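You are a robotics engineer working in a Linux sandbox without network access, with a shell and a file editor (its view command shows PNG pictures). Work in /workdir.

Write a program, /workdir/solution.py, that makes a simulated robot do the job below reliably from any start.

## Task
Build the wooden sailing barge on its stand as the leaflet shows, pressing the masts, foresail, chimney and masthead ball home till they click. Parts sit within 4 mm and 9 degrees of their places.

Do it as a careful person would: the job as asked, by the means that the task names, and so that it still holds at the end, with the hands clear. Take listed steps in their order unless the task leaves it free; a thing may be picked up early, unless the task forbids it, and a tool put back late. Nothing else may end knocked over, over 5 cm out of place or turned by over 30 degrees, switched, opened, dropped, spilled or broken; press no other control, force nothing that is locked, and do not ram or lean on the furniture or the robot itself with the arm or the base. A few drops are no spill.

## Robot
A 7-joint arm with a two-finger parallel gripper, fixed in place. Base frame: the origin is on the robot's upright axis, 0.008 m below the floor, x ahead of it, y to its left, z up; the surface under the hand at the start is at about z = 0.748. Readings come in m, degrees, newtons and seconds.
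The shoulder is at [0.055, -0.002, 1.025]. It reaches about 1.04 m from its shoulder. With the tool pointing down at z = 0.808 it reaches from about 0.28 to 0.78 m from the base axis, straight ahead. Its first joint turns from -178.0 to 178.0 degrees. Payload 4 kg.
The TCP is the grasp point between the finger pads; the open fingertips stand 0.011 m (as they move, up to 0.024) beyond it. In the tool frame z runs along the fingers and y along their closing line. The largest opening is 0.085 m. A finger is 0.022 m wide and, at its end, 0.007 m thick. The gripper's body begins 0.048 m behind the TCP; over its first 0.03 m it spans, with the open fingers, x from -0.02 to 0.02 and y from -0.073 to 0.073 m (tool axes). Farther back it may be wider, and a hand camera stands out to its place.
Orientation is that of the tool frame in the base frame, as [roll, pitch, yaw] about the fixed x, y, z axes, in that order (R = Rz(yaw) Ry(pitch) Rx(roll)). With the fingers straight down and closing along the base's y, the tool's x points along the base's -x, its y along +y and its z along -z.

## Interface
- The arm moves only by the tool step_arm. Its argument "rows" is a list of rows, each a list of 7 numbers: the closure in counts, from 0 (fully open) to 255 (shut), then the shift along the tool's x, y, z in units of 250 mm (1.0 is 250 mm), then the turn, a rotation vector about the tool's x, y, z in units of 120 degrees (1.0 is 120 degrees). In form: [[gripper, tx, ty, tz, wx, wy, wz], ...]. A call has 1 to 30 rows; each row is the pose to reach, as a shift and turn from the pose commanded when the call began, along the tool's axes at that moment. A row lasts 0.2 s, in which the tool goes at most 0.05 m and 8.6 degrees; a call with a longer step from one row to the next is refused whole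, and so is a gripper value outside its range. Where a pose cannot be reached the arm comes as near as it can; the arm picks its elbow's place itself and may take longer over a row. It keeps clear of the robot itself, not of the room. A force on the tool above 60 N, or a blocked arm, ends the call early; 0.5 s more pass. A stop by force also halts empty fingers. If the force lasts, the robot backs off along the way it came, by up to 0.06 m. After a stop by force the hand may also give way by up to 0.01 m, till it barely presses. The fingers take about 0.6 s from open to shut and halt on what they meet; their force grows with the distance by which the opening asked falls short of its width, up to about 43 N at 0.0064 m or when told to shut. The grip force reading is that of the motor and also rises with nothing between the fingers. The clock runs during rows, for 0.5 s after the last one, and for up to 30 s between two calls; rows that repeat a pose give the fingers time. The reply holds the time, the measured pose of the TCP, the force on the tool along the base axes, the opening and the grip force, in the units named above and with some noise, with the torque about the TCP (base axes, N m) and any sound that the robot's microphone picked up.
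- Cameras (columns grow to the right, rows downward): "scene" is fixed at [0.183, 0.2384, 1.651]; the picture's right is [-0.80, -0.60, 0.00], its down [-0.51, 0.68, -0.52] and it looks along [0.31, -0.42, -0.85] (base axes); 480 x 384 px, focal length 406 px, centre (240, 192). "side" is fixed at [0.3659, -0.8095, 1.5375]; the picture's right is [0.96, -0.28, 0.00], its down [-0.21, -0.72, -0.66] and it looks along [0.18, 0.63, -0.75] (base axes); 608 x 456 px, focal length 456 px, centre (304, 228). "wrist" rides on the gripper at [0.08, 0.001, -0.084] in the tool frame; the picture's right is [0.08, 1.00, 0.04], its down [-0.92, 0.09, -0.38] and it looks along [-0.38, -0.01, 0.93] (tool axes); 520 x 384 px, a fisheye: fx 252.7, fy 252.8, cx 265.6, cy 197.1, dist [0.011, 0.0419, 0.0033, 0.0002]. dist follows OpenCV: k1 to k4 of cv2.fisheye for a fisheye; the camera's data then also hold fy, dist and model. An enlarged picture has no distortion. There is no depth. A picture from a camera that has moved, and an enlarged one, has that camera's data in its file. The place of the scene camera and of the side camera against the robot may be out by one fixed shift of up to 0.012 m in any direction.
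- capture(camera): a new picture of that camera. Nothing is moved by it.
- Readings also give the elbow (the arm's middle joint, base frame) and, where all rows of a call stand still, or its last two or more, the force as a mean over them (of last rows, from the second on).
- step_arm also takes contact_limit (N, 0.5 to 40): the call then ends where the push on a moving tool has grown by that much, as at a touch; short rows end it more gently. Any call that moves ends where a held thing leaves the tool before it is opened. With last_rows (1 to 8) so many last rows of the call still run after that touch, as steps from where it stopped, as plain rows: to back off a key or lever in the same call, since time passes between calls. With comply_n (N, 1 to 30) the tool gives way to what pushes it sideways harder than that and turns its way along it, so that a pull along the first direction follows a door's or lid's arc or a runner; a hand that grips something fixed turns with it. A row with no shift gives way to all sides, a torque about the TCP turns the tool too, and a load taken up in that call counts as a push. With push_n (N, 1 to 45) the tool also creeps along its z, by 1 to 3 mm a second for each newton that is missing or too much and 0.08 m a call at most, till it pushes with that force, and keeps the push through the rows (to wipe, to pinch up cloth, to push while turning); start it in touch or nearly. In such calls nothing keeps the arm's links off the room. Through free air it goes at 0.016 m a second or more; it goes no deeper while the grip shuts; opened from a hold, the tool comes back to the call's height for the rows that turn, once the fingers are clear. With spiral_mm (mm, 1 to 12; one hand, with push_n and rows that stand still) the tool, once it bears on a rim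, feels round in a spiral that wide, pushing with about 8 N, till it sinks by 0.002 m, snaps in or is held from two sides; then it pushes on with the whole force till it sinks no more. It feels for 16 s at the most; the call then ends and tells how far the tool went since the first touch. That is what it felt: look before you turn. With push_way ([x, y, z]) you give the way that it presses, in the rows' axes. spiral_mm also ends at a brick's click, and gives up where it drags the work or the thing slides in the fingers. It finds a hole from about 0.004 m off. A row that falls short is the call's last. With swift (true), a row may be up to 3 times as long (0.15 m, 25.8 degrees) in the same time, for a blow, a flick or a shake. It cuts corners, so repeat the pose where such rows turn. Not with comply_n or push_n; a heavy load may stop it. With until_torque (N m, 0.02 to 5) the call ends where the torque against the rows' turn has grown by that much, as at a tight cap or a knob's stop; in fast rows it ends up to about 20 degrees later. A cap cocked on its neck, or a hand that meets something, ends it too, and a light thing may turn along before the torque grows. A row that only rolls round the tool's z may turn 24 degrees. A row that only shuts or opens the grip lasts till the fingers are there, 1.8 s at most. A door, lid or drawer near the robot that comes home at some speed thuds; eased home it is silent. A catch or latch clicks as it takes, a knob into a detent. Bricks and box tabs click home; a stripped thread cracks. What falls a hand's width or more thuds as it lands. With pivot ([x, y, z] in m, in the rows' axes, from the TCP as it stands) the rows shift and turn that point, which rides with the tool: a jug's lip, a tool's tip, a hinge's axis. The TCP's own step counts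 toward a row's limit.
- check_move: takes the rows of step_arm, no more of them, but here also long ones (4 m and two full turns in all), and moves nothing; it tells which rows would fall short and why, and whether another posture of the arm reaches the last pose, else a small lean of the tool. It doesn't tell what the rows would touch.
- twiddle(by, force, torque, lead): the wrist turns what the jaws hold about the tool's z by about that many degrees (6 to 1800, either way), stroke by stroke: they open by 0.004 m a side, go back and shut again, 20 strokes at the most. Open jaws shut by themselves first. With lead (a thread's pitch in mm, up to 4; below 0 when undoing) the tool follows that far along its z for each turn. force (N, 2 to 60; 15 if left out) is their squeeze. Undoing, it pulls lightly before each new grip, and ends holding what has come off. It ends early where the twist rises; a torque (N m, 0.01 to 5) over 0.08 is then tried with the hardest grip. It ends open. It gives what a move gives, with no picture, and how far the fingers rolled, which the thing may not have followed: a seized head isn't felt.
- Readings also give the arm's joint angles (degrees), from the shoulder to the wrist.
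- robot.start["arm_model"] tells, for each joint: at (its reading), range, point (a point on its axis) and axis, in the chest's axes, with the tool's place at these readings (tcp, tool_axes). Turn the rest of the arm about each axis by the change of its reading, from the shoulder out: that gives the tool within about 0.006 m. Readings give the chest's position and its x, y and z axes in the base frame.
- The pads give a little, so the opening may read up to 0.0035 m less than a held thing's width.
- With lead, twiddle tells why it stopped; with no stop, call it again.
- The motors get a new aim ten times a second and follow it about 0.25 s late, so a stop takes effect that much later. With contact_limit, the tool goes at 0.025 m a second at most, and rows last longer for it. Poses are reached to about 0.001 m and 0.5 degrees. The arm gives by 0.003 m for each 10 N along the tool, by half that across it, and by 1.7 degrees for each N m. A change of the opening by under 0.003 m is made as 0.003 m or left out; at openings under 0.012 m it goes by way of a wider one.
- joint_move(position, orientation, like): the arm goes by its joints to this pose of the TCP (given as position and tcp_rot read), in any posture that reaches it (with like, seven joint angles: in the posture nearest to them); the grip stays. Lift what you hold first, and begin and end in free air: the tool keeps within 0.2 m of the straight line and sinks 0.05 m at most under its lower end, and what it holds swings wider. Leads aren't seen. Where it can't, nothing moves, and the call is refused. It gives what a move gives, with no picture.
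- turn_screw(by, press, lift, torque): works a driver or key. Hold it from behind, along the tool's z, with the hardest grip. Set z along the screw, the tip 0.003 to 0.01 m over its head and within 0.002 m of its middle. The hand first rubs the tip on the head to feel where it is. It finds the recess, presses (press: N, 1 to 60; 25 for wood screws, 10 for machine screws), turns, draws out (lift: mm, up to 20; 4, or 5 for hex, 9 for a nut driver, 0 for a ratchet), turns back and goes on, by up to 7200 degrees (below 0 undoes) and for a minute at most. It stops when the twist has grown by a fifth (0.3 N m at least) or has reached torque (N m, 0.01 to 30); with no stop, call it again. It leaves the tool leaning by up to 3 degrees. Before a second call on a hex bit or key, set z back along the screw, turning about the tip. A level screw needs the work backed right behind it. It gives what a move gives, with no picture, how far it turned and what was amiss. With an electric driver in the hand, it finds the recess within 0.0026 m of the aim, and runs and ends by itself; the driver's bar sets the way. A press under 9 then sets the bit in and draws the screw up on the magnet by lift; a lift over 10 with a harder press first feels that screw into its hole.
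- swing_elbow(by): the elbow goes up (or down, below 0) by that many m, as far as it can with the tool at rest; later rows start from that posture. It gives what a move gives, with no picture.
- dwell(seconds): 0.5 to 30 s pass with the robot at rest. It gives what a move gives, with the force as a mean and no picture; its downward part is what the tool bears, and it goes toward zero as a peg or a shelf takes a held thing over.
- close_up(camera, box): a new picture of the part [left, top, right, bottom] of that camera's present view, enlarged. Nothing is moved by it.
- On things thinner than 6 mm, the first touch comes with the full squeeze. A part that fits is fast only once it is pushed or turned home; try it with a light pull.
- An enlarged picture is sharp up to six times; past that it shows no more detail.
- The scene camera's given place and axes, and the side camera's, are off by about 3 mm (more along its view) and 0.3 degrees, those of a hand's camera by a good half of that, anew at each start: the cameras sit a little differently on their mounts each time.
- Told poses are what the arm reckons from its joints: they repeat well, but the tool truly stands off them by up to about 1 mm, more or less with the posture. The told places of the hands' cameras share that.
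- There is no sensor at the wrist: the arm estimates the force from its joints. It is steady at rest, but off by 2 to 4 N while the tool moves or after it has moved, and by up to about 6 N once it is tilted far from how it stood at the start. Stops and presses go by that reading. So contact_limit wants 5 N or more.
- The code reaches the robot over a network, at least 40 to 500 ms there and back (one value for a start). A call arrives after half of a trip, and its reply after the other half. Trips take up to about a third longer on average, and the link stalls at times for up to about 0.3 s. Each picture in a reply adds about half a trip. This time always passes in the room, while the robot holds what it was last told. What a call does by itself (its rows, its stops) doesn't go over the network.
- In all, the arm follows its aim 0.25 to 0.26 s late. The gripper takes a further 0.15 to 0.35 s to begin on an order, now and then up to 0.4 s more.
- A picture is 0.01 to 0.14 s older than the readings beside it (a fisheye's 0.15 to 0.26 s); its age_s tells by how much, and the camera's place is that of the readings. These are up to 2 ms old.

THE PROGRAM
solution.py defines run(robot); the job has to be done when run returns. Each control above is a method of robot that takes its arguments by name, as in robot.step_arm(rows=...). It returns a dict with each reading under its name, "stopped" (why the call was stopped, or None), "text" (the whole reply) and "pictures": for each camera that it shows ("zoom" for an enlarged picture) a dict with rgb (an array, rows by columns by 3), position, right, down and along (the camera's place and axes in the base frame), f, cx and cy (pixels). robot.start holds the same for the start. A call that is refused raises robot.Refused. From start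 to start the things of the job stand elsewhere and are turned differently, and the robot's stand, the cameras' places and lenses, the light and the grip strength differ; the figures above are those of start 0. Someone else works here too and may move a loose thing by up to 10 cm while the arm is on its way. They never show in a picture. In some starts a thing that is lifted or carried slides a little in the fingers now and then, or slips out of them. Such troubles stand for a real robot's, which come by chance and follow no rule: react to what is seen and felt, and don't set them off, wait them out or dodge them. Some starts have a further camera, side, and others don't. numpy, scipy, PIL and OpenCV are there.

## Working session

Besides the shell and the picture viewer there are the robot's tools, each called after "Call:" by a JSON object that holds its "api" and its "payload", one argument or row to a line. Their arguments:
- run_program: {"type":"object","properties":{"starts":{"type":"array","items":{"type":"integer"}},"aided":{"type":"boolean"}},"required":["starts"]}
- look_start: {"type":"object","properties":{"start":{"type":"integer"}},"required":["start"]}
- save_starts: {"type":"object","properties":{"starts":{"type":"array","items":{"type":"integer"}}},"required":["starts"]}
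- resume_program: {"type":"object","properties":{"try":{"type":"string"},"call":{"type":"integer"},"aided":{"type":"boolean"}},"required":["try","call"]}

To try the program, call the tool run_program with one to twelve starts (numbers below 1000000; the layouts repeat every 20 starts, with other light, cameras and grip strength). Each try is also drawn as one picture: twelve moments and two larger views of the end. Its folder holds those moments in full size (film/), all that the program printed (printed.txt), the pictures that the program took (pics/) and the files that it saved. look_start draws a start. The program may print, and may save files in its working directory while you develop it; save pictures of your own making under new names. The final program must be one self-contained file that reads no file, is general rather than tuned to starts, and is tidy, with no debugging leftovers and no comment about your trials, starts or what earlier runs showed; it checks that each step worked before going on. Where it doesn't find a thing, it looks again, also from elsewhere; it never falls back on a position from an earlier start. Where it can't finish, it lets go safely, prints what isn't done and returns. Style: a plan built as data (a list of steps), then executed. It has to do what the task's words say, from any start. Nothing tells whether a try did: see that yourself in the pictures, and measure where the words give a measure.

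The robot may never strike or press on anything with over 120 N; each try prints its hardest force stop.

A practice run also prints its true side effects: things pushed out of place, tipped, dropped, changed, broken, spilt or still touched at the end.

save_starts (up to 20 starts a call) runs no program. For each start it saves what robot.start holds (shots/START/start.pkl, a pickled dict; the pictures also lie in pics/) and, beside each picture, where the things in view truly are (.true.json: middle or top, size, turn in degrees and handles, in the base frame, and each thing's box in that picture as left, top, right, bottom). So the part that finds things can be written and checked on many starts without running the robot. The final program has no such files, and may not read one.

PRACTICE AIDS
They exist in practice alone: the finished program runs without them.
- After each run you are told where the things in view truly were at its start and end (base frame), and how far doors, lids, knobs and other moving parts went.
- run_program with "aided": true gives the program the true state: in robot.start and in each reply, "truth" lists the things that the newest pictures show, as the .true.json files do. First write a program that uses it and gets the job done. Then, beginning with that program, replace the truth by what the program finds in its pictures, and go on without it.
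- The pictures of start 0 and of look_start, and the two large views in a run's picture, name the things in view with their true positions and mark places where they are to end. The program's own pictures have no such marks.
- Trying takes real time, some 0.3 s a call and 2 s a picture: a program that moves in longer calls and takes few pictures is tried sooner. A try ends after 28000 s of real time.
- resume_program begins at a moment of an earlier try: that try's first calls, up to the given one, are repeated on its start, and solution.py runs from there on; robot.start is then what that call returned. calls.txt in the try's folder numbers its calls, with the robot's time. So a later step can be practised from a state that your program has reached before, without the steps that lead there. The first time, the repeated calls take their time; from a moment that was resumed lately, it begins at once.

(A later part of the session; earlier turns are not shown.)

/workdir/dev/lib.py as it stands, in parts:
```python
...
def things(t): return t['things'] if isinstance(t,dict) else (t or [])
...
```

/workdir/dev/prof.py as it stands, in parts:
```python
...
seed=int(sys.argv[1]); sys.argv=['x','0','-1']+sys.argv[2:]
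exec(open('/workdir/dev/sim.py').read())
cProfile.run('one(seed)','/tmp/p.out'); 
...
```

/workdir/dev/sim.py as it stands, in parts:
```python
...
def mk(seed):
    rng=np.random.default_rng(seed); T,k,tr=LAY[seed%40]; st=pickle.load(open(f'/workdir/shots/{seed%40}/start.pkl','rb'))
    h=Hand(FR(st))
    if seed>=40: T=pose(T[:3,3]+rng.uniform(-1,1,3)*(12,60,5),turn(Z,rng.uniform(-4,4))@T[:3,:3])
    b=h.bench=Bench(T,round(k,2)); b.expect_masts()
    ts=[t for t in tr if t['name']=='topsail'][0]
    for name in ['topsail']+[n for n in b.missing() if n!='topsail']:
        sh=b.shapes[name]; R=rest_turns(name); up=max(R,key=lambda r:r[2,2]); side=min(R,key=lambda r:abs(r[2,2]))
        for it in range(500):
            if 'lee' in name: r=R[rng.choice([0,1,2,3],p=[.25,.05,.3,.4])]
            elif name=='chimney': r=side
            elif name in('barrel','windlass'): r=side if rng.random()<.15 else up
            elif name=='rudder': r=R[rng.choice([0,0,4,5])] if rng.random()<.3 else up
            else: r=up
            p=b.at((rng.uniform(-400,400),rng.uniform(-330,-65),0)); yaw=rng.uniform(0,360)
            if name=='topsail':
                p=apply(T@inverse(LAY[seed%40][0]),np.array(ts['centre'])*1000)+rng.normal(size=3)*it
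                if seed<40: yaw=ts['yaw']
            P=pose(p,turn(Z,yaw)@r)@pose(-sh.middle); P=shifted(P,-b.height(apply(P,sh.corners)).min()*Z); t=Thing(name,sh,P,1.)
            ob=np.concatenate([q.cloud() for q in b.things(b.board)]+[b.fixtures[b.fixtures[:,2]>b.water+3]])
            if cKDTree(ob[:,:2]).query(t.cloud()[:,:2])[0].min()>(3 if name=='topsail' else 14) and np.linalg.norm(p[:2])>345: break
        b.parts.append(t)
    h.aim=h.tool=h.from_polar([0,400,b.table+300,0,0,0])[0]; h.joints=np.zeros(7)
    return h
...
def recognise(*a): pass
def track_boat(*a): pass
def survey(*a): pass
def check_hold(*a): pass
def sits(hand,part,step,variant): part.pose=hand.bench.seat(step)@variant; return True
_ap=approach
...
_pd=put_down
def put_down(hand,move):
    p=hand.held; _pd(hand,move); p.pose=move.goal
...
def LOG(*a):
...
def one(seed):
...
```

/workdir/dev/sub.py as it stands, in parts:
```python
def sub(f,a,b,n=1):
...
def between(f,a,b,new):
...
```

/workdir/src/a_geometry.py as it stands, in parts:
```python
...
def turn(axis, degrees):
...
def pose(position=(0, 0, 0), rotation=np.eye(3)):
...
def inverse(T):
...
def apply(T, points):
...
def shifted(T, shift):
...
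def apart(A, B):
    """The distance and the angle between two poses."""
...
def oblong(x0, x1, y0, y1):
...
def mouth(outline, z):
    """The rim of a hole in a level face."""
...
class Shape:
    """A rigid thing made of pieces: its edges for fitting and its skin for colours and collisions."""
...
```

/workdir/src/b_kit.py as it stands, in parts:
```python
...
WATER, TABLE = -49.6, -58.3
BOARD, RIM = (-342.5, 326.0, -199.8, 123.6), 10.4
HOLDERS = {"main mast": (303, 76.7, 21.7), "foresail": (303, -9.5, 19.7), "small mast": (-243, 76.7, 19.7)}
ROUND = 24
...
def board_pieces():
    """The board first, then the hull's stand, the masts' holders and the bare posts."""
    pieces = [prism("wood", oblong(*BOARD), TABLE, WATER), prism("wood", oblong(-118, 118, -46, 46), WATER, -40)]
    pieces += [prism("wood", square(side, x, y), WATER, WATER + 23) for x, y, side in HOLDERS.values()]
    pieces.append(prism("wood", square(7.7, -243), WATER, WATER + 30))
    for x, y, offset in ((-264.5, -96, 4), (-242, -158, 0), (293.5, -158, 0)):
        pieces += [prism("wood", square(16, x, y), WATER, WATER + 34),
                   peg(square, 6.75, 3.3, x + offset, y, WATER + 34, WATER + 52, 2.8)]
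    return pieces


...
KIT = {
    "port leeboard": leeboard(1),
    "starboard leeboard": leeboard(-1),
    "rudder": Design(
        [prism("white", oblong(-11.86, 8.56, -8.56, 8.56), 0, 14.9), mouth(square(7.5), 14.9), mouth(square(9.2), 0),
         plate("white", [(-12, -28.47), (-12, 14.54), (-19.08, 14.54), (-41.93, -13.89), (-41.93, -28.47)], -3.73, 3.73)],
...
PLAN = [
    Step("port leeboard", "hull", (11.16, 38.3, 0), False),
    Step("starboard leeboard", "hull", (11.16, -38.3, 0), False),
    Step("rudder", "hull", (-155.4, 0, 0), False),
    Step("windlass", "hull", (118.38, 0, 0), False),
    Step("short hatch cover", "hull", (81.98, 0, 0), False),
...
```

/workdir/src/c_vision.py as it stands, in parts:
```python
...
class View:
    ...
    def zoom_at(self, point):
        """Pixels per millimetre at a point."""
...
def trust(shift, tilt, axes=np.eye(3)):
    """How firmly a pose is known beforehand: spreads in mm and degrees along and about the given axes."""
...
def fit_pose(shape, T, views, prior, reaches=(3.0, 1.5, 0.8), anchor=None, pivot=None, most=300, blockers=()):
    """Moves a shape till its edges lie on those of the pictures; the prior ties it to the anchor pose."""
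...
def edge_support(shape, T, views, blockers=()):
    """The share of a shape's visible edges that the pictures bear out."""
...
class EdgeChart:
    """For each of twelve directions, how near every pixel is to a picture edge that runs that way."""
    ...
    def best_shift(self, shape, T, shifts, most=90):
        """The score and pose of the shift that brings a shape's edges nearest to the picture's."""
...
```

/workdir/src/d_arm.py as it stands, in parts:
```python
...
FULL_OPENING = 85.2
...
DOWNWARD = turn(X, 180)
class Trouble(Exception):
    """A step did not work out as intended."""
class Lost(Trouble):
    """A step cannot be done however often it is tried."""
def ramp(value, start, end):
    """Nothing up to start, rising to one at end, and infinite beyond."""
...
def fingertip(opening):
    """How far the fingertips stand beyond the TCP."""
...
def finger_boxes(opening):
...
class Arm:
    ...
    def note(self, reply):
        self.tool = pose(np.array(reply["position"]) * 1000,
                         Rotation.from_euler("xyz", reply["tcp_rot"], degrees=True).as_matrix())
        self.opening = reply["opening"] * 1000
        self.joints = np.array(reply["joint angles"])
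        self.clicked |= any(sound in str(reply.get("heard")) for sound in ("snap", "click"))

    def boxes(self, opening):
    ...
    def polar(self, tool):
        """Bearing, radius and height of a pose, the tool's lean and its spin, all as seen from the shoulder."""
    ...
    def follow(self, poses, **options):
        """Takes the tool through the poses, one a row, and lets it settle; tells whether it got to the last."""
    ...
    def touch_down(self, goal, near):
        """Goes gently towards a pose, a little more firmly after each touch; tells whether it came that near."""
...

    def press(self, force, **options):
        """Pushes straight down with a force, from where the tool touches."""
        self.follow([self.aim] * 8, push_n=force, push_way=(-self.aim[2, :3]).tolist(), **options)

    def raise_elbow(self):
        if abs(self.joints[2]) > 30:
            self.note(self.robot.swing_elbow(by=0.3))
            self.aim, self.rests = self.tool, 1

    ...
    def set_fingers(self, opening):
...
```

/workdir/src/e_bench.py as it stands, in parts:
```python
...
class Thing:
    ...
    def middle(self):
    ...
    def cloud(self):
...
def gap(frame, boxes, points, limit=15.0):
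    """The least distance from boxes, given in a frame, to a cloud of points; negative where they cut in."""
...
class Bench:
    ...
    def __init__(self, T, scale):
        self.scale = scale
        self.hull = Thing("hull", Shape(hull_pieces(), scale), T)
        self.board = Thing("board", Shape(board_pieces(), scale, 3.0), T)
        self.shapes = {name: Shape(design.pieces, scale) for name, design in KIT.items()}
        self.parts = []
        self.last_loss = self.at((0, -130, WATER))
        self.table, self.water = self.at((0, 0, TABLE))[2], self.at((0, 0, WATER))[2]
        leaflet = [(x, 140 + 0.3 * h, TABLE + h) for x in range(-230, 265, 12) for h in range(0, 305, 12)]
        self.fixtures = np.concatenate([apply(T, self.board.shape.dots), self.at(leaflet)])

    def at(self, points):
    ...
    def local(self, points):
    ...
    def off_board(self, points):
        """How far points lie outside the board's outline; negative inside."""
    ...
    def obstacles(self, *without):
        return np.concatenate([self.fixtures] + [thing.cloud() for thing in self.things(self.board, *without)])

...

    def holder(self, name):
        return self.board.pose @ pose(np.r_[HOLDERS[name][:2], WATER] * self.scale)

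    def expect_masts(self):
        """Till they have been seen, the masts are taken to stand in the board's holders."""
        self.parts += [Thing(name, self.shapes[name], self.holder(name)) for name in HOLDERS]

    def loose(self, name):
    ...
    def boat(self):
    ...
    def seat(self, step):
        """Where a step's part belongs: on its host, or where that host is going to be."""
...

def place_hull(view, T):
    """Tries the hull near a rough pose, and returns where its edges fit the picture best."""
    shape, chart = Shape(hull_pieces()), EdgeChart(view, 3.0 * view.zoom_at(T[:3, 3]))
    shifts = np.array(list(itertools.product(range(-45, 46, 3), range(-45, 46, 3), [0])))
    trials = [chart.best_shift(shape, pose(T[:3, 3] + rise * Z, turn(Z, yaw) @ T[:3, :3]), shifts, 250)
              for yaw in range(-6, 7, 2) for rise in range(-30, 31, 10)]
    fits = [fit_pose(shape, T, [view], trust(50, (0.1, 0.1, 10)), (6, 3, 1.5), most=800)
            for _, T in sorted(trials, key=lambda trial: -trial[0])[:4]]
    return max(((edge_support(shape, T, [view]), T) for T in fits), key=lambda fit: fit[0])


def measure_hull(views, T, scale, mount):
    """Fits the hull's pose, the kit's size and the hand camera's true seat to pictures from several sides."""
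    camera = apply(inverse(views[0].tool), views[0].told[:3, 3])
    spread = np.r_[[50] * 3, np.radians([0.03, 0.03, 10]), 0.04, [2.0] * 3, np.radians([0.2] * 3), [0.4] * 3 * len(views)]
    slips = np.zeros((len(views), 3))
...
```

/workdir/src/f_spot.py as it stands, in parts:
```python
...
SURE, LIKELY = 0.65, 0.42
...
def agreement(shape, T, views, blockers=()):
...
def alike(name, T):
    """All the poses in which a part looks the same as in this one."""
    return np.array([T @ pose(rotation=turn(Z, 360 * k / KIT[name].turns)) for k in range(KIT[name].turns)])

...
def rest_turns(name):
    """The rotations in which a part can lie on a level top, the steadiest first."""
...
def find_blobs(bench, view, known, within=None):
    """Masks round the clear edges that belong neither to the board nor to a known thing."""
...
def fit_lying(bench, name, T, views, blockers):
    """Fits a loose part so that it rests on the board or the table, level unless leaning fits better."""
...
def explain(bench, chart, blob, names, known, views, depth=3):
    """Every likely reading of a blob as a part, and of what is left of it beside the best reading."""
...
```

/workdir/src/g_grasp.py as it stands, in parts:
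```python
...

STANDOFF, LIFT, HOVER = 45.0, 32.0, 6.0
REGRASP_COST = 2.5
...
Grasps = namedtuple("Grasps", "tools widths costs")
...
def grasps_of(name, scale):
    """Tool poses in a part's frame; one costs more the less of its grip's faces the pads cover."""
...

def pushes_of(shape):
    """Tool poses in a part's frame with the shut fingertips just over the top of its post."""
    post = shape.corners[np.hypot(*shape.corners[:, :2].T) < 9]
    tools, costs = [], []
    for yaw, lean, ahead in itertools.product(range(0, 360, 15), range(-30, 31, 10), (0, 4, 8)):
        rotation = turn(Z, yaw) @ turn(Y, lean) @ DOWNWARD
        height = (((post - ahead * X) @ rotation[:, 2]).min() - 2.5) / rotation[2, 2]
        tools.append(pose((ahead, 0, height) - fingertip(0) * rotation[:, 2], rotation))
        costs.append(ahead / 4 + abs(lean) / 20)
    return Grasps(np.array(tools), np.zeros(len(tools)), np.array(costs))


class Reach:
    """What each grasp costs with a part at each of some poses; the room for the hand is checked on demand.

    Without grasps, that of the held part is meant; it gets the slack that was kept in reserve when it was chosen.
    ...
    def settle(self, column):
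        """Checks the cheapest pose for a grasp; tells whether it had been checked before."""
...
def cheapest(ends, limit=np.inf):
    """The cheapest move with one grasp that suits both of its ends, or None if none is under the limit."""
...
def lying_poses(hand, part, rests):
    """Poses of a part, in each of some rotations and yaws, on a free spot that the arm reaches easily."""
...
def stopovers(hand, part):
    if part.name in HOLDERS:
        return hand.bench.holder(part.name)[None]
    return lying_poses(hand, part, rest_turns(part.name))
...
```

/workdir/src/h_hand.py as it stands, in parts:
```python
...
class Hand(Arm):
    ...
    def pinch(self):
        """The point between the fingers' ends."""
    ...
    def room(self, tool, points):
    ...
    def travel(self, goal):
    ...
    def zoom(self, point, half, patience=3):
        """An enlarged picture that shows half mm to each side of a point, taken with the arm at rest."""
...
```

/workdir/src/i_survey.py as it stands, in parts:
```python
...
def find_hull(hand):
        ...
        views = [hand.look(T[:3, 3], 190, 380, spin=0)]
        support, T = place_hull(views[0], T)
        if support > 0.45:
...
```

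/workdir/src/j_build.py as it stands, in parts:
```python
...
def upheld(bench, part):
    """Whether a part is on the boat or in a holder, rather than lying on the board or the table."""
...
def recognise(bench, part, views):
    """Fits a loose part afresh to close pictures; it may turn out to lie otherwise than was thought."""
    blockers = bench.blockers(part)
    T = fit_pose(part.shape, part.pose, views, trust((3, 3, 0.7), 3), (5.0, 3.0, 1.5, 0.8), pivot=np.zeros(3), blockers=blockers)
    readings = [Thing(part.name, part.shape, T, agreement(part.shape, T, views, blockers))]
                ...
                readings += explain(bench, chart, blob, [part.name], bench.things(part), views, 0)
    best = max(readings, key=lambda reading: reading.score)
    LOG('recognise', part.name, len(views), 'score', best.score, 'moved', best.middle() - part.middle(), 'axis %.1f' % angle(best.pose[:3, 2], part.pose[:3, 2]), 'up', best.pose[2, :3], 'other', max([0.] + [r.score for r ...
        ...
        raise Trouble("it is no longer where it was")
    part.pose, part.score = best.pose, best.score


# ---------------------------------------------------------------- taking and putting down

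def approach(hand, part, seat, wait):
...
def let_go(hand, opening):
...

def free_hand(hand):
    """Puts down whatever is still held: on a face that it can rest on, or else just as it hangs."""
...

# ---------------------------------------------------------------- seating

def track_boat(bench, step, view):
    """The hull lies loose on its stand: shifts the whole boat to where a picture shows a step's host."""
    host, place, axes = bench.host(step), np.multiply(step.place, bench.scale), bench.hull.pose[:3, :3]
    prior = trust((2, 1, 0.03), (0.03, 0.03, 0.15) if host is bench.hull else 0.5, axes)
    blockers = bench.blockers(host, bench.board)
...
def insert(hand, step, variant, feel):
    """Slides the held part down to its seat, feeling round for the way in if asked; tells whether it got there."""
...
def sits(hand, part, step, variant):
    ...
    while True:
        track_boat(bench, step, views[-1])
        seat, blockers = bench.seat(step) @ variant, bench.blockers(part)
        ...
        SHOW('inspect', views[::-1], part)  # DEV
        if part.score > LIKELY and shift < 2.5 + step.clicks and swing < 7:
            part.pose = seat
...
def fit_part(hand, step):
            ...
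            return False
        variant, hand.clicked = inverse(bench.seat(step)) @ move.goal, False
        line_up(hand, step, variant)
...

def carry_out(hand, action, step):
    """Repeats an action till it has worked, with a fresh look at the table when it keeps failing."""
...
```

View /workdir/pics/a.png

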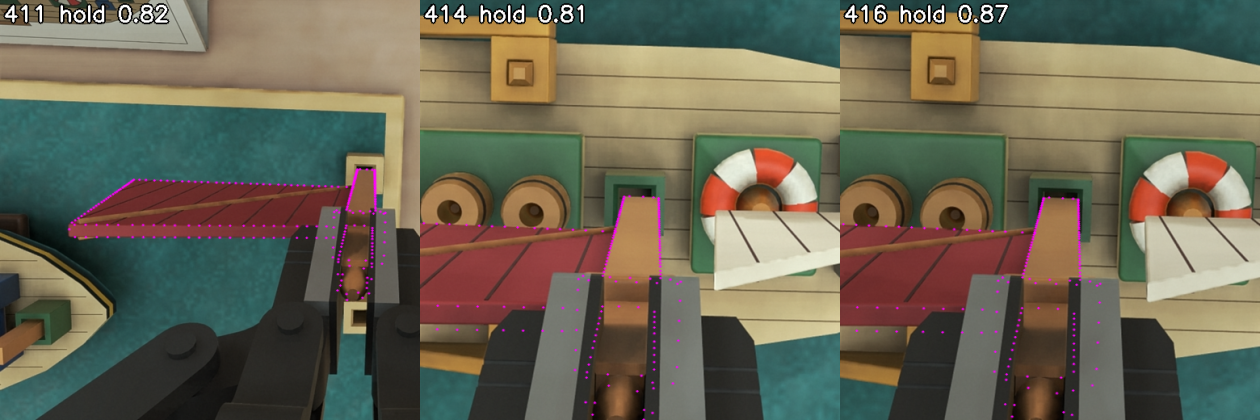

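```bash
cd /workdir && cp -r src /tmp/src_012
python3 - <<'E'
import sys; sys.path.insert(0,'dev')
from sub import *
sub('src/d_arm.py','''        self.clicked |= any(sound in str(reply.get("heard")) for sound in ("snap", "click"))
''','''        heard = str(reply.get("heard"))
        self.clicked = "snap" in heard or "click" in heard or (self.clicked and "pop" not in heard)
''')
between('src/d_arm.py','    def press(self','    def raise_elbow','''    def press(self, forces, floor, **options):
        """Pushes straight down with one force after another, till it clicks or the tool sinks to a floor; eases off."""
        way = (-self.aim[2, :3]).tolist()
        for force in forces:
            if not self.clicked and self.tool[2, 3] > floor:
                self.follow([self.aim] * 3, push_n=force, push_way=way, **options)
        self.follow([self.aim] * 6, push_n=4, push_way=way)

''')
sub('src/f_spot.py','''    """All the poses in which a part looks the same as in this one."""
''','''    """All the poses in which a part looks the same as in this one; for a round part, the first has its y level."""
    if KIT[name].turns == ROUND and abs(T[2, 2]) < 0.9:
        T = T @ pose(rotation=turn(Z, np.degrees(np.arctan2(T[2, 1], T[2, 0]))))
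''')
sub('src/b_kit.py','''WATER + 52, 2.8)]
    return pieces''','''WATER + 52, 2.8)]
    return pieces + [mouth(oblong(*np.add(BOARD, (RIM, -RIM, RIM, -RIM))), WATER)]''')
between('src/g_grasp.py','def pushes_of','class Reach','''def pushes_of(shape):
    """Tool poses in a part's frame with the shut fingertips just over the top of its post, and clear of its sail."""
    post = shape.corners[np.hypot(*shape.corners[:, :2].T) < 9]
    found = []
    for yaw, lean, ahead in itertools.product(range(0, 360, 15), range(-30, 31, 10), range(0, 12, 2)):
        rotation = turn(Z, yaw) @ turn(Y, lean) @ DOWNWARD
        height = (((post - ahead * X) @ rotation[:, 2]).min() - PUSH_GAP) / rotation[2, 2]
        tool = pose((ahead, 0, height) - fingertip(0) * rotation[:, 2], rotation)
        overhang = (abs(apply(inverse(tool), post[:, 2].max() * Z)[:2]) - (11, 7)).max()
        if overhang < -0.9 and gap(tool, finger_boxes(0), shape.dots) > PUSH_GAP - 0.1:
            found.append((tool, 0.0, ramp(overhang, -5, 0) + abs(lean) / 20))
    return Grasps(*map(np.array, zip(*found)))


''')
sub('src/g_grasp.py','STANDOFF, LIFT, HOVER = 45.0, 32.0, 6.0','STANDOFF, LIFT, HOVER, PUSH_GAP = 45.0, 32.0, 6.0, 2.5')
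sub('src/g_grasp.py','hand.bench.holder(part.name)[None]','hand.bench.holders[part.name][None]')
sub('src/e_bench.py','''    def holder(self, name):
        return self.board.pose @ pose(np.r_[HOLDERS[name][:2], WATER] * self.scale)

''','')
sub('src/e_bench.py','self.holder(name)) for name in HOLDERS]','T) for name, T in self.holders.items()]')
sub('src/e_bench.py','''        self.last_loss = self.at((0, -130''','''        self.holders = {name: T @ pose(np.multiply((x, y, WATER), scale)) for name, (x, y, _) in HOLDERS.items()}
        self.last_loss = self.at((0, -130''')
between('src/e_bench.py','def place_hull','def measure_hull','''def level_shifts(reach, stride):
    steps = np.arange(-reach, reach + 0.1, stride)
    return np.array(list(itertools.product(steps, steps, [0])))


def place_level(shape, T, view, rises=(0,), blockers=()):
    """Tries a large, level thing near a rough pose; returns how well its edges fit the picture, and where."""
    chart, shifts = EdgeChart(view, 3.0 * view.zoom_at(T[:3, 3])), level_shifts(45, 3)
    trials = [chart.best_shift(shape, pose(T[:3, 3] + rise * Z, turn(Z, yaw) @ T[:3, :3]), shifts, 250)
              for yaw in range(-6, 7) for rise in rises]
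    prior = trust((50, 50, 0.03 + np.ptp(rises)), (0.03, 0.03, 10))
    fits = [fit_pose(shape, T, [view], prior, (6, 3, 1.5), most=800, blockers=blockers)
            for _, T in sorted(trials, key=lambda trial: -trial[0])[:4]]
    return max(((edge_support(shape, T, [view], blockers), T) for T in fits), key=lambda fit: fit[0])


''')
sub('src/i_survey.py','place_hull(views[0], T)','place_level(hand.bench.hull.shape, T, views[0], range(-30, 31, 10))')
s=open('src/i_survey.py').read()
s+='''def find_boat_again(hand):
    """The board lies loose on the table and the hull on its stand: finds both where they have slid."""
    bench = hand.bench
    hull, board, blockers = bench.hull, bench.board, bench.blockers(bench.hull, bench.board)
    whole = hand.look(hull.pose[:3, 3], 370, 380, spin=0)
    support, T = place_level(board.shape, board.pose, whole, blockers=bench.blockers(board))
    LOG('refind board', support, (inverse(board.pose) @ T)[:3, 3], apart(T, board.pose)[1])  # DEV
    if support > LIKELY:
        board.pose = T
    _, T = place_level(hull.shape, hull.pose, hand.zoom(hull.pose[:3, 3], 220), blockers=blockers)
    views = [hand.look(apply(T, (x, 0, 0)), 80, 260, T[:3, :3] @ (0, 0.4, -1), 0) for x in (-110, 110)]
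    blockers = [(shape, T @ inverse(hull.pose) @ at) for shape, at in blockers]
    T = fit_pose(hull.shape, T, views, trust((9, 9, 0.03), (0.03, 0.03, 3)), most=1500, blockers=blockers)
    LOG('refind hull', edge_support(hull.shape, T, views, blockers), (inverse(hull.pose) @ T)[:3, 3], apart(T, hull.pose)[1])  # DEV
    if edge_support(hull.shape, T, views, blockers) < LIKELY:
        raise Trouble("the hull is not where it was")
    motion = T @ inverse(hull.pose)
    for thing in bench.boat():
        thing.pose = motion @ thing.pose


'''
open('src/i_survey.py','w').write(s)
sub('src/e_bench.py','''        leaflet = [(x, 140 + 0.3 * h, TABLE + h) for x in range(-230, 265, 12) for h in range(0, 305, 12)]
        self.fixtures = np.concatenate([apply(T, self.board.shape.dots), self.at(leaflet)])
''','''        self.leaflet = self.at([(x, 140 + 0.3 * h, TABLE + h) for x in range(-230, 265, 12) for h in range(0, 305, 12)])
''')
sub('src/e_bench.py','''        return np.concatenate([self.fixtures] + [thing''','''        fixtures = [self.leaflet, apply(self.board.pose, self.board.shape.dots)]
        return np.concatenate(fixtures + [thing''')
sub('dev/sim.py','[b.fixtures[b.fixtures[:,2]>b.water+3]]','[(lambda f:f[f[:,2]>b.water+3])(b.obstacles())]')
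between('src/j_build.py','    blockers = bench.blockers(part)\n    T = fit_pose(part.shape, part.pose, views, trust((3','    best = max(readings','''    shape, blockers = part.shape, bench.blockers(part)
    chart, readings = EdgeChart(views[0], 2.0 * views[0].zoom_at(part.middle())), []
    for T in (part.pose, chart.best_shift(shape, part.pose, level_shifts(24, 1.5), 200)[1]) if upheld(bench, part) else ():
        T = fit_pose(shape, T, views, trust((3, 3, 0.7), 3), (5.0, 3.0, 1.5, 0.8), pivot=np.zeros(3), blockers=blockers)
        readings.append(Thing(part.name, shape, T, agreement(shape, T, views, blockers)))
    if all(reading.score < LIKELY for reading in readings):
        readings.append(fit_lying(bench, part.name, part.pose, views, blockers))
        for blob in find_blobs(bench, views[0], bench.things(part)):
            if np.linalg.norm(blob.middle - part.middle()) < blob.radius + 25:
                readings += explain(bench, chart, blob, [part.name], bench.things(part), views, 0)
''')
sub('src/j_build.py','''    part.pose, part.score = best.pose, best.score
''','''    part.pose, part.score = best.pose, best.score
    holder = bench.holders.get(part.name)
    if holder is not None and np.less(apart(part.pose, holder), (30, 8)).all():
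        holder[:2, 3] = part.pose[:2, 3]
''')
between('src/j_build.py','def put_down','def free_hand','''def insert(hand, goal, feel):
    """Slides the held part down to a seat, feeling round for the way in if asked; lifts it again if it is not in."""
    tool, lead = goal @ inverse(hand.hold), KIT[hand.held.name].lead
    hand.clicked = False
    hand.touch_down(shifted(tool, -1.5 * Z), 4.0)
    if feel and not hand.clicked and (hand.tool - tool)[2, 3] > 0.55 * lead:
        hand.press([9], tool[2, 3], spiral_mm=3)
        hand.touch_down(shifted(hand.aim, ((tool - hand.aim)[2, 3] - 1.5) * Z), 4.0)
    short = (hand.tool - tool)[2, 3]
    LOG('insert', hand.held.name, 'off', (hand.tool - tool)[:3, 3])  # DEV
    if hand.clicked or short < 0.55 * lead:
        return True
    hand.move(shifted(hand.aim, max(lead + 2 * HOVER - short, HOVER) * Z), 8)
    return False


def put_down(hand, move):
    tool = move.goal @ inverse(hand.hold)
    hand.travel(shifted(tool, (LIFT + HOVER) * Z))
    if np.array_equal(move.goal, hand.bench.holders.get(hand.held.name)):
        if not insert(hand, move.goal, True):
            raise Trouble("it does not go into its holder")
    else:
        hand.touch_down(shifted(tool, -2 * Z), 3.5)
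    let_go(hand, move.release)


''')
between('src/j_build.py','def track_boat','def sits','''def track_boat(hand, step, view):
    """Shifts the boat to where a picture shows a step's host; tells whether that worked without looking round."""
    bench = hand.bench
    host, place, axes = bench.host(step), np.multiply(step.place, bench.scale), bench.hull.pose[:3, :3]
    prior = trust((2, 1, 0.03), (0.03, 0.03, 0.15) if host is bench.hull else 0.5, axes)
    blockers = bench.blockers(host, bench.board)
    fits = []
    for slide in (0, -2.5, 2.5):
        T = fit_pose(host.shape, shifted(host.pose, slide * axes[:, 0]), [view], prior, (2.0, 1.2, 0.6), host.pose, place,
                     2000, blockers)
        fits.append((edge_support(host.shape, T, [view], blockers) - 0.01 * abs(slide), T))
    support, T = max(fits, key=lambda fit: fit[0])
    shift = (apply(T, place) - apply(host.pose, place)) * (X + Y)
    LOG('host', host.name, np.array([f[0] for f in fits]), shift, 'boat', bench.local(bench.hull.pose[:3, 3] + shift))  # DEV
    if support < 0.55:
        find_boat_again(hand)
        return False
    for thing in bench.boat():
        thing.pose = shifted(thing.pose, shift)
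    return True


def line_up(hand, step, variant):
    """Brings the held part just over its seat, by sight."""
    bench, part, near = hand.bench, hand.held, False
    above = pose((0, 0, KIT[step.part].lead * bench.scale + HOVER)) @ variant
    for look in range(5):
        if not near:
            hand.travel(shifted(bench.seat(step) @ above, 2 * HOVER * Z) @ inverse(hand.hold))
            if look > 1:
                break
        view = hand.zoom(part.pose[:3, 3] - HOVER * Z, np.clip(part.shape.radius + 15, 38, 58))
        check_hold(hand, view)
        near = track_boat(hand, step, view)
        LOG('line_up', part.pose[:3, 3] - (bench.seat(step) @ above)[:3, 3], apart(bench.seat(step) @ above, part.pose)[1])  # DEV
        if max(apart(bench.seat(step) @ above, part.pose)) < 1.5:
            break
        if near:
            hand.move(bench.seat(step) @ above @ inverse(hand.hold), contact_limit=8)


def push_home(hand, part):
    """Presses a part that stands on its seat with the shut fingertips."""
    move = cheapest([Reach(hand, part, part.pose[None], pushes_of(part.shape))])
    if move is None:
        raise Lost("there is no room to press it home")
    tool = shifted(part.pose @ move.grasp, -PUSH_GAP * Z)
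    LOG('push', move.cost, hand.polar(tool).round(), apply(move.grasp, (0, 0, fingertip(0))).round(), move.grasp[:3, 0].round(1))  # DEV
    hand.set_fingers(0)
    hand.travel(shifted(tool, 3 * HOVER * Z))
    hand.touch_down(shifted(tool, -2 * Z), 8.0)
    hand.press(PRESSES, tool[2, 3] - 5)
    hand.move(shifted(hand.aim, 4 * HOVER * Z), 8)
    hand.set_fingers(FULL_OPENING)


''')
sub('src/j_build.py','track_boat(bench, step, views[-1])','track_boat(hand, step, views[-1])')
sub('src/j_build.py','''# ---------------------------------------------------------------- seating

''','''# ---------------------------------------------------------------- seating

PRESSES = (15, 21, 27, 35, 45, 45)


''')
between('src/j_build.py','        variant, hand.clicked = ','def carry_out','''        variant = inverse(bench.seat(step)) @ move.goal
        line_up(hand, step, variant)
        if insert(hand, bench.seat(step) @ variant, feel):
            break
    else:
        raise Trouble("it does not go onto its seat")
    if step.clicks and not hand.clicked and np.linalg.norm((hand.pinch() - part.pose[:3, 3])[:2]) < 10:
        hand.press(PRESSES, (bench.seat(step) @ variant @ inverse(hand.hold))[2, 3] - 3)
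    let_go(hand, move.release)
    hand.set_fingers(FULL_OPENING)
    for pushes in itertools.count():
        if not sits(hand, part, step, variant) and not hand.clicked:
            raise Trouble("it did not stay on its seat")
        if hand.clicked or not step.clicks:
            part.pose, part.seated = bench.seat(step) @ variant, True
            return True
        if pushes == 3:
            raise Lost("it does not click home")
        push_home(hand, part)


''')
sub('src/j_build.py','shift < 2.5 + step.clicks and','shift < 2.5 + 3 * step.clicks and')
sub('dev/sim.py','def track_boat(*a): pass','def track_boat(*a): return True')
E
python3 - <<'E'
exec(open('/workdir/dev/lib.py').read())
for n in ('foresail','small mast','main mast','chimney','masthead ball'):
    t=time.time(); g=pushes_of(Shape(KIT[n].pieces)); print(n,len(g.costs),time.time()-t)
    if n=='foresail':
        for k in np.argsort(g.costs)[:40:3]: print(g.costs[k].round(2),apply(g.tools[k],(0,0,fingertip(0))),g.tools[k][:3,0],g.tools[k][:3,2])
E
(python3 dev/sim.py 0 9 > /tmp/a.txt & python3 dev/sim.py 10 19 > /tmp/b.txt; wait); cat /tmp/a.txt /tmp/b.txt
```

```text
foresail 232 0.19259190559387207
0.16 [ 8.   0.  46.5] [1. 0. 0.] [ 0. -0. -1.]
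0.36 [10.   0.  46.5] [0.87 0.5  0.  ] [ 0. -0. -1.]
0.5 [ 6.    0.   46.16] [-0.98  0.    0.17] [-0.17  0.   -0.98]
0.54 [10.   0.  46.5] [-0.97 -0.26  0.  ] [-0.  0. -1.]
0.56 [ 8.  0. 46.] [ 0.95 -0.25 -0.17] [-0.17  0.04 -0.98]
0.56 [ 8.  0. 46.] [-0.95 -0.25  0.17] [-0.17 -0.04 -0.98]
0.64 [10.   0.  46.5] [-1.  0.  0.] [ 0.  0. -1.]
0.66 [ 8.    0.   46.24] [ 0.85  0.49 -0.17] [-0.15 -0.09 -0.98]
0.74 [ 8.    0.   48.73] [-0.95 -0.25 -0.17] [ 0.17  0.04 -0.98]
0.74 [ 8.    0.   48.73] [-0.95  0.25 -0.17] [ 0.17 -0.04 -0.98]
0.86 [10.    0.   45.94] [ 0.85  0.49 -0.17] [-0.15 -0.09 -0.98]
0.86 [10.    0.   45.94] [ 0.85 -0.49 -0.17] [-0.15  0.09 -0.98]
0.92 [10.    0.   45.66] [ 0.95  0.25 -0.17] [-0.17 -0.04 -0.98]
0.96 [10.    0.   48.99] [-0.85 -0.49 -0.17] [ 0.15  0.09 -0.98]
small mast 804 0.16164827346801758
main mast 808 0.253525972366333
chimney 788 0.24298381805419922
masthead ball 804 0.298964262008667
0 takes 21 29s [('barrel', 7.2), ('barrel', 4.7), ('chimne', 5.8)] [] set/topsail: no room to grasp @take>approach>approach>plan_move up[0.1 0.  1. ] at[ 20.  81. -49.] fit/topsail: no room to grasp @take>approach>approach>plan_move up[0.1 0.  1. ] at[ 20.  81. -49.]
1 takes 19 11s [('topsai', 5.5)] []
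2 takes 19 25s [('starbo', 10.7), ('barrel', 5.2)] [] fit/port leeboard: no room to grasp @take>approach>approach>plan_move up[ 0. -1.  0.] at[-329. -269.  -42.]
3 takes 21 14s [('port l', 13.1), ('port l', 8.1)] []
4 takes 19 17s [('starbo', 10.6)] []
5 takes 21 19s [('port l', 13.9), ('port l', 7.8)] []
6 takes 20 18s [('starbo', 9.5), ('barrel', 4.6)] []
7 takes 18 15s [('port l', 10.8), ('port l', 4.9)] [] fit/chimney: no room to grasp @take>approach>approach>plan_move up[0.7 0.7 0.1] at[ 137. -224.  -52.]
8 takes 21 17s [('port l', 5.0), ('chimne', 5.2), ('topsai', 8.5)] []
9 takes 21 29s [('starbo', 6.6), ('barrel', 6.5), ('barrel', 6.5)] []
10 takes 20 14s [('windla', 6.1)] []
11 takes 22 32s [('topsai', 6.0), ('port l', 13.5), ('port l', 7.4), ('starbo', 10.5), ('barrel', 6.7)] []
12 takes 22 25s [('port l', 13.3), ('port l', 9.3), ('starbo', 7.5)] []
13 takes 17 12s [('port l', 6.6)] [] fit/starboard leeboard: no room to grasp @take>approach>approach>plan_move up[ 0.3  0.  -1. ] at[ 268. -284.  -42.] fit/topsail: no room to grasp @take>approach>approach>plan_move up[0.1 0.  1. ] at[-241.  -26.  -49.]
14 takes 19 13s [('topsai', 5.8)] []
15 takes 18 11s [] [] fit/starboard leeboard: no room to grasp @take>approach>approach>plan_move up[0. 1. 0.] at[ 283. -219.  -42.]
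16 takes 21 20s [('starbo', 13.4), ('starbo', 10.6)] []
17 takes 17 12s [('topsai', 4.7)] [] fit/rudder: no room to grasp @take>approach>approach>plan_move up[ 0.  -1.   0.2] at[  69. -328.  -50.]
18 takes 19 15s [('starbo', 7.3)] []
19 takes 23 23s [('topsai', 4.3), ('port l', 12.5), ('port l', 7.5), ('starbo', 9.8), ('barrel', 9.3), ('barrel', 4.9)] []
```

```bash
cd /workdir && cat > dev/why.py <<'E'
# why.py seed name : feasible grasps at start / stopovers / seat, by grip axis and direction
import sys; A=sys.argv[1:]; sys.argv=sys.argv[:1]; __name__='x'
exec(open('/workdir/dev/sim.py').read())
def menu(h,p,T,g,label):
    r=Reach(h,p,alike(p.name,T),g); out={}
    for k in np.argsort(g.costs+r.costs.min(0)):
        if not np.isfinite(r.costs[:,k].min()): continue
        G=g.tools[k]; ax=abs(G[:3,1]).argmax(); key=('XYZ'[ax]+'%.0f'%g.widths[k],int(round(np.degrees(np.arctan2(G[ax-1,2],G[ax-2,2])))))
        if key in out: continue
        while np.isfinite(r.costs[:,k].min()) and not r.settle(k): pass
        if np.isfinite(r.costs[:,k].min()): out[key]='%.1f+%.1f'%(g.costs[k],r.costs[:,k].min())
    print(label,*['%s:%d..%d(best %s)'%(a,min(k[1] for k in out if k[0]==a),max(k[1] for k in out if k[0]==a),min(((eval(v),k[1],v) for k,v in out.items() if k[0]==a))[1:]) for a in sorted({k[0] for k in out})])
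for seed,name in zip(A[::2],A[1::2]):
    h=mk(int(seed)); b=h.bench; step=[s for s in PLAN if s.part.startswith(name)][0]; p=b.loose(step.part)[0]; g=grasps_of(p.name,b.scale)
    print('==',seed,p.name,'polar',h.polar(pose(p.middle(),DOWNWARD))[:2].round(),'offboard %.0f'%b.off_board(p.middle()),'free %.0f'%cKDTree(np.concatenate([t.cloud() for t in b.things(p,b.board)])).query(p.cloud())[0].min())
    menu(h,p,p.pose,g,'start')
    for s in PLAN[:PLAN.index(step)]: q=b.loose(s.part)[0]; q.pose=b.seat(s); q.seated=True
    menu(h,p,b.seat(step),g,'seat')
    if len(A)<3:
      for r in rest_turns(p.name):
        for T in lying_poses(h,p,[r])[::2][:2]: menu(h,p,T,g,'rest %s'%r[2].round(1))
E
python3 dev/why.py 0 tops 13 tops 7 chim 17 rudd; python3 dev/why.py 2 port
```

```text
== 0 topsail polar [-14. 738.] offboard -21 free 28
start
seat X15:180..180(best (180, '2.7+0.0')) Y15:90..90(best (90, '0.0+0.2'))
== 13 topsail polar [ 34. 776.] offboard -80 free 48
start Y15:-90..-90(best (-90, '0.0+0.6'))
seat X15:180..180(best (180, '2.7+0.1'))
== 7 chimney polar [-12. 408.] offboard 17 free 20
start
seat Y17:-90..90(best (-90, '0.0+0.0'))
== 17 rudder polar [-30. 365.] offboard 128 free 26
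start X29:0..180(best (180, '1.5+0.6')) Z14:37..142(best (82, '0.2+0.8'))
seat Y17:-90..90(best (90, '0.1+1.8'))
== 2 port leeboard polar [ 48. 465.] offboard 57 free 17
start X17:0..180(best (180, '0.2+0.0')) Z21:90..90(best (90, '3.4+0.8'))
seat X17:180..180(best (180, '0.3+1.7')) Y24:-90..90(best (-90, '0.2+1.4'))
rest [ 0. -1.  0.] X17:0..180(best (180, '0.3+0.1')) Z21:90..90(best (90, '3.4+2.4'))
rest [ 0. -1.  0.] X17:0..180(best (0, '0.3+0.1')) Z21:90..90(best (90, '3.4+2.8'))
rest [ 0.3  0.  -1. ] X17:0..0(best (0, '0.5+1.2')) Y24:-90..90(best (-90, '0.1+1.2'))
rest [ 0.3  0.  -1. ] X17:0..0(best (0, '0.5+1.4')) Y24:-90..90(best (90, '0.1+1.2'))
rest [ 0.3  1.  -0. ] Z21:-141..-118(best (-118, '0.9+1.1'))
rest [ 0.3  1.  -0. ] Z21:-141..-104(best (-111, '0.9+0.2'))
rest [-0.4  0.   0.9] X17:180..180(best (180, '0.5+2.4')) Y24:-90..90(best (-90, '0.1+1.6'))
rest [-0.4  0.   0.9] X17:180..180(best (180, '0.5+2.4')) Y24:-90..90(best (-90, '0.1+1.6'))
rest [0.  0.8 0.6] X17:180..180(best (180, '1.2+3.8')) Z21:-141..-90(best (-97, '1.5+1.4'))
rest [0.  0.8 0.6] X17:180..180(best (180, '1.1+2.2')) Z21:-148..-118(best (-126, '2.6+1.9'))
rest [-1.  0.  0.] Y24:90..90(best (90, '0.2+1.5')) Z21:-47..-24(best (-39, '1.0+0.6'))
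rest [-1.  0.  0.] Y24:90..90(best (90, '0.2+1.5')) Z21:24..47(best (39, '1.0+0.6'))
```

```bash
cd /workdir && sed -i 's/G=g.tools\[k\];/G=g.tools[k][:3];/' dev/why.py && python3 dev/why.py 0 tops 13 tops 7 chim 17 rudd; python3 dev/why.py 2 port
```

```text
== 0 topsail polar [-14. 738.] offboard -21 free 28
start
seat X15:-90..-15(best (-83, '2.7+0.0')) Y15:98..172(best (158, '0.0+0.2'))
== 13 topsail polar [ 34. 776.] offboard -80 free 48
start Y15:-165..-142(best (-165, '0.0+0.2'))
seat X15:-83..-53(best (-83, '2.7+0.1'))
== 7 chimney polar [-12. 408.] offboard 17 free 20
start
seat Y17:-172..180(best (-172, '0.0+0.0'))
== 17 rudder polar [-30. 365.] offboard 128 free 26
start X29:-15..15(best (-8, '1.5+0.6')) Z14:37..142(best (82, '0.2+0.8'))
seat Y17:-172..180(best (-142, '1.2+0.5'))
== 2 port leeboard polar [ 48. 465.] offboard 57 free 17
start X17:-45..45(best (-8, '0.2+0.0')) Z21:90..90(best (90, '3.4+0.8'))
seat X17:-105..-68(best (-83, '0.5+0.8')) Y24:-172..180(best (-172, '0.2+1.4'))
rest [ 0. -1.  0.] X17:-45..45(best (-8, '0.2+0.1')) Z21:90..90(best (90, '3.4+2.4'))
rest [ 0. -1.  0.] X17:0..30(best (15, '0.3+0.1')) Z21:90..90(best (90, '3.4+2.8'))
rest [ 0.3  0.  -1. ] X17:60..120(best (90, '0.5+1.2')) Y24:-8..15(best (0, '0.1+1.2'))
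rest [ 0.3  0.  -1. ] X17:60..98(best (90, '0.5+1.4')) Y24:-15..15(best (7, '0.1+1.2'))
rest [ 0.3  1.  -0. ] Z21:-141..-118(best (-118, '0.9+1.1'))
rest [ 0.3  1.  -0. ] Z21:-141..-104(best (-111, '0.9+0.2'))
rest [-0.4  0.   0.9] X17:-135..-68(best (-83, '1.3+1.4')) Y24:-172..180(best (158, '0.1+1.4'))
rest [-0.4  0.   0.9] X17:-113..-53(best (-83, '1.3+1.4')) Y24:-172..180(best (158, '0.1+1.3'))
rest [0.  0.8 0.6] X17:-158..-105(best (-150, '2.7+1.2')) Z21:-141..-90(best (-97, '1.5+1.4'))
rest [0.  0.8 0.6] X17:-142..-105(best (-120, '1.8+0.8')) Z21:-148..-118(best (-126, '2.6+1.9'))
rest [-1.  0.  0.] Y24:105..128(best (112, '0.8+0.7')) Z21:-47..-24(best (-39, '1.0+0.6'))
rest [-1.  0.  0.] Y24:105..128(best (112, '0.8+0.7')) Z21:24..47(best (39, '1.0+0.6'))
```

```bash
cd /workdir && python3 dev/why.py 13 tops; cat > /tmp/w.py <<'E'
import sys; __name__='x'
exec(open('/workdir/dev/sim.py').read())
for seed,name,axis in ((0,'topsail',0),(7,'chimney',1)):
    h=mk(seed); b=h.bench; p=b.loose(name)[0]; g=grasps_of(p.name,b.scale); r=Reach(h,p,alike(name,p.pose),g); print((inverse(b.hull.pose)@p.pose)[:3,[0,2]].T)
    ks=[k for k in np.argsort(g.costs+r.costs.min(0)) if abs(g.tools[k][axis,1])>.9 and np.isfinite(r.costs[:,k].min())]; print(len(ks), sum(abs(g.tools[:,axis,1])>.9))
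    for k in ks[:40:4]:
        tool=r.tools[r.costs[:,k].argmin(),k]; G=g.tools[k]; w=g.widths[k]; sw=np.array([(0,0),(0,0),(-STANDOFF,0)]); bx=finger_boxes(w+6)+sw
        print('%.1f %.1f'%(g.costs[k],r.costs[:,k].min()),G[:3,2],apply(G,(0,0,fingertip(w))).round(),'body %.0f shut %.1f ownbody %.0f'%(b.room(tool,h.body+sw,r.points)-3,b.room(tool,finger_boxes(w),r.close),gap(G,h.body+sw,p.shape.cloud)),'open',np.array([b.room(tool,x[None],r.close) for x in bx]).round(),'own',np.array([gap(G,x[None],p.shape.cloud) for x in bx]).round(1))
E
python3 /tmp/w.py; grep -h 'recognise.*leeboard 1' runs/012*/log.txt | sed 's/.*recognise \(....\).*up/\1/; s/other.*//' | tr '\n' ' '
```

```text
== 13 topsail polar [ 34. 776.] offboard -80 free 48
start Y15:-165..-142(best (-165, '0.0+0.2'))
seat X15:-83..-53(best (-83, '2.7+0.1'))
rest [-1.  0.  0.] Y15:45..135(best (98, '0.5+0.1')) Z33:-45..37(best (-30, '1.3+1.2'))
rest [-1.  0.  0.] Y15:45..128(best (98, '0.5+0.1')) Z33:-38..45(best (-30, '1.3+1.2'))
rest [ 0.3  0.  -0.9] X15:75..105(best (90, '2.7+1.4')) Y15:-68..30(best (-22, '0.0+0.0'))
rest [ 0.3  0.  -0.9] X15:75..105(best (90, '2.7+1.4')) Y15:-68..30(best (-22, '0.0+0.0'))
rest [0.1 0.  1. ] X15:-128..-53(best (-98, '2.7+0.0')) Y15:-172..180(best (-172, '0.0+0.0'))
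rest [0.1 0.  1. ] X15:-128..-53(best (-90, '2.7+0.0')) Y15:-172..180(best (-172, '0.0+0.0'))
rest [0.1 1.  0. ] X15:-172..180(best (180, '2.1+0.0')) Z33:-135..-53(best (-120, '0.3+1.2'))
rest [0.1 1.  0. ] X15:-172..180(best (180, '2.1+0.0')) Z33:-128..-53(best (-120, '0.3+1.2'))
rest [ 0.1 -1.   0. ] X15:-45..45(best (0, '2.1+0.0')) Z33:52..128(best (120, '0.3+1.2'))
rest [ 0.1 -1.   0. ] X15:-45..23(best (0, '2.1+0.0')) Z33:52..135(best (120, '0.3+1.2'))
[[ 0.83 -0.56  0.09]
 [-0.07  0.05  1.  ]]
52 444
2.7 0.2 [ 0.    0.13 -0.99] [  0. -14.  11.] body 9 shut -5.5 ownbody 15 open [ 1.  0. -5.  9. 13.  7.] own [ 3.   3.  15.   1.3  3.  15. ]
3.9 0.1 [ 0.    0.26 -0.97] [  0. -14.  14.] body 10 shut -11.8 ownbody 15 open [ -1.  -2. -12.  11.  15.   3.] own [ 3.   3.  15.   1.4  3.  15. ]
4.4 0.1 [ 0.    0.13 -0.99] [  0. -15.   9.] body 7 shut -6.5 ownbody 15 open [ 0. -1. -6.  7. 10.  6.] own [ 3.  3. 15.  2.  3. 15.]
4.8 0.1 [ 0.    0.26 -0.97] [  0. -14.  13.] body 9 shut -12.8 ownbody 15 open [ -2.  -3. -13.   9.  13.   2.] own [ 3.   3.1 15.   2.1  3.1 15. ]
4.3 1.0 [ 0.    0.38 -0.92] [  0. -13.  11.] body 4 shut -15.1 ownbody 15 open [  6.   9.  -1.  -3.  -6. -16.] own [ 1.5  3.  15.   3.   3.  15. ]
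4.4 1.1 [ 0.    0.13 -0.99] [ 0. 17. 13.] body -6 shut 7.0 ownbody 15 open [13. 15.  6. 10. 14. 15.] own [ 3.   3.  14.9  1.6  3.  14.9]
5.5 0.1 [ 0.    0.26 -0.97] [  0. -14.  18.] body 12 shut -10.8 ownbody 15 open [ -1.  -2. -11.  13.  15.   4.] own [ 3.   3.  15.   1.4  3.  15. ]
4.6 1.1 [ 0.    0.13 -0.99] [ 0. 17. 17.] body -5 shut 8.7 ownbody 15 open [15. 15.  8. 14. 15. 15.] own [ 3.   3.  15.   1.6  3.  15. ]
4.9 1.0 [ 0.    0.38 -0.92] [  0. -13.  15.] body 4 shut -14.9 ownbody 15 open [  8.  10.  -1.  -3.  -5. -15.] own [ 2.  3. 15.  3.  3. 15.]
5.8 0.4 [ 0.    0.5  -0.87] [  0. -12.   9.] body -3 shut -15.8 ownbody 15 open [ -4.  -6. -17.   1.   3.  -6.] own [ 3.   3.  15.   1.8  3.  15. ]
[[-0.35 -0.61  0.71]
 [-0.83  0.55  0.06]]
144 764
0.0 0.0 [-0.99  0.   -0.13] [-6.  0. 19.] body 12 shut -7.6 ownbody 15 open [-7. -3.  6.  1.  6. 15.] own [ 3.4  3.4 15.   3.4  3.4 15. ]
0.0 0.0 [-1.  0. -0.] [-6.  0. 20.] body 12 shut -6.2 ownbody 15 open [-6. -3.  7.  1.  6. 15.] own [ 3.4  3.4 15.   3.4  3.4 15. ]
0.0 0.1 [ 0.99  0.   -0.13] [ 5.  0. 20.] body 12 shut -6.3 ownbody 15 open [ 3.  7. 15. -6. -2.  6.] own [ 3.4  3.4 15.   3.4  3.4 15. ]
0.1 0.0 [1. 0. 0.] [ 4.  0. 20.] body 12 shut -3.7 ownbody 15 open [ 4.  8. 15. -3. -1.  8.] own [ 3.4  3.4 15.   3.4  3.4 15. ]
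0.1 0.1 [-0.99  0.    0.13] [-3.  0. 21.] body 12 shut -3.2 ownbody 15 open [-3. -2. 11.  3.  7. 15.] own [ 3.4  3.4 15.   3.4  3.4 15. ]
0.2 0.1 [-0.92  0.   -0.38] [-3.  0. 19.] body 12 shut -7.6 ownbody 15 open [-7. -3.  5.  1.  6. 15.] own [ 3.4  3.4 15.   3.4  3.4 15. ]
0.7 0.0 [-0.99  0.   -0.13] [-2.  0. 20.] body 12 shut -3.7 ownbody 15 open [-4.  1.  7.  5.  9. 15.] own [ 3.4  3.4 15.   3.4  3.4 15. ]
0.8 0.0 [-0.97  0.   -0.26] [-2.  0. 20.] body 12 shut -5.1 ownbody 15 open [-5. -0.  6.  4.  8. 15.] own [ 3.4  3.4 15.   3.4  3.4 15. ]
0.7 0.1 [-0.99  0.    0.13] [-2.  0. 20.] body 12 shut -2.1 ownbody 15 open [-3. -0. 13.  4.  8. 15.] own [ 3.4  3.4 15.   3.4  3.4 15. ]
0.9 0.0 [1. 0. 0.] [ 6.  0. 27.] body 12 shut -5.7 ownbody 15 open [ 2.  6. 15. -7. -3.  7.] own [ 3.4  3.4 15.   3.4  3.4 15. ]
port [ 0.31  0.95 -0.  ]  port [0.   0.81 0.58]  port [-0.37  0.    0.93]  star [-0.37 -0.    0.93]  port [-0.37  0.    0.93]  star [ 0.45 -0.89 -0.01]  star [ 0.   -0.81  0.58]  star [-0.37  0.    0.93]  port [-0.22  0.13  0.97]  star [-0.37 -0.    0.93]  port [-0.37 -0.    0.93]  star [ 0.44 -0.9   0.02]  star [-0.   -0.81  0.58]  
```

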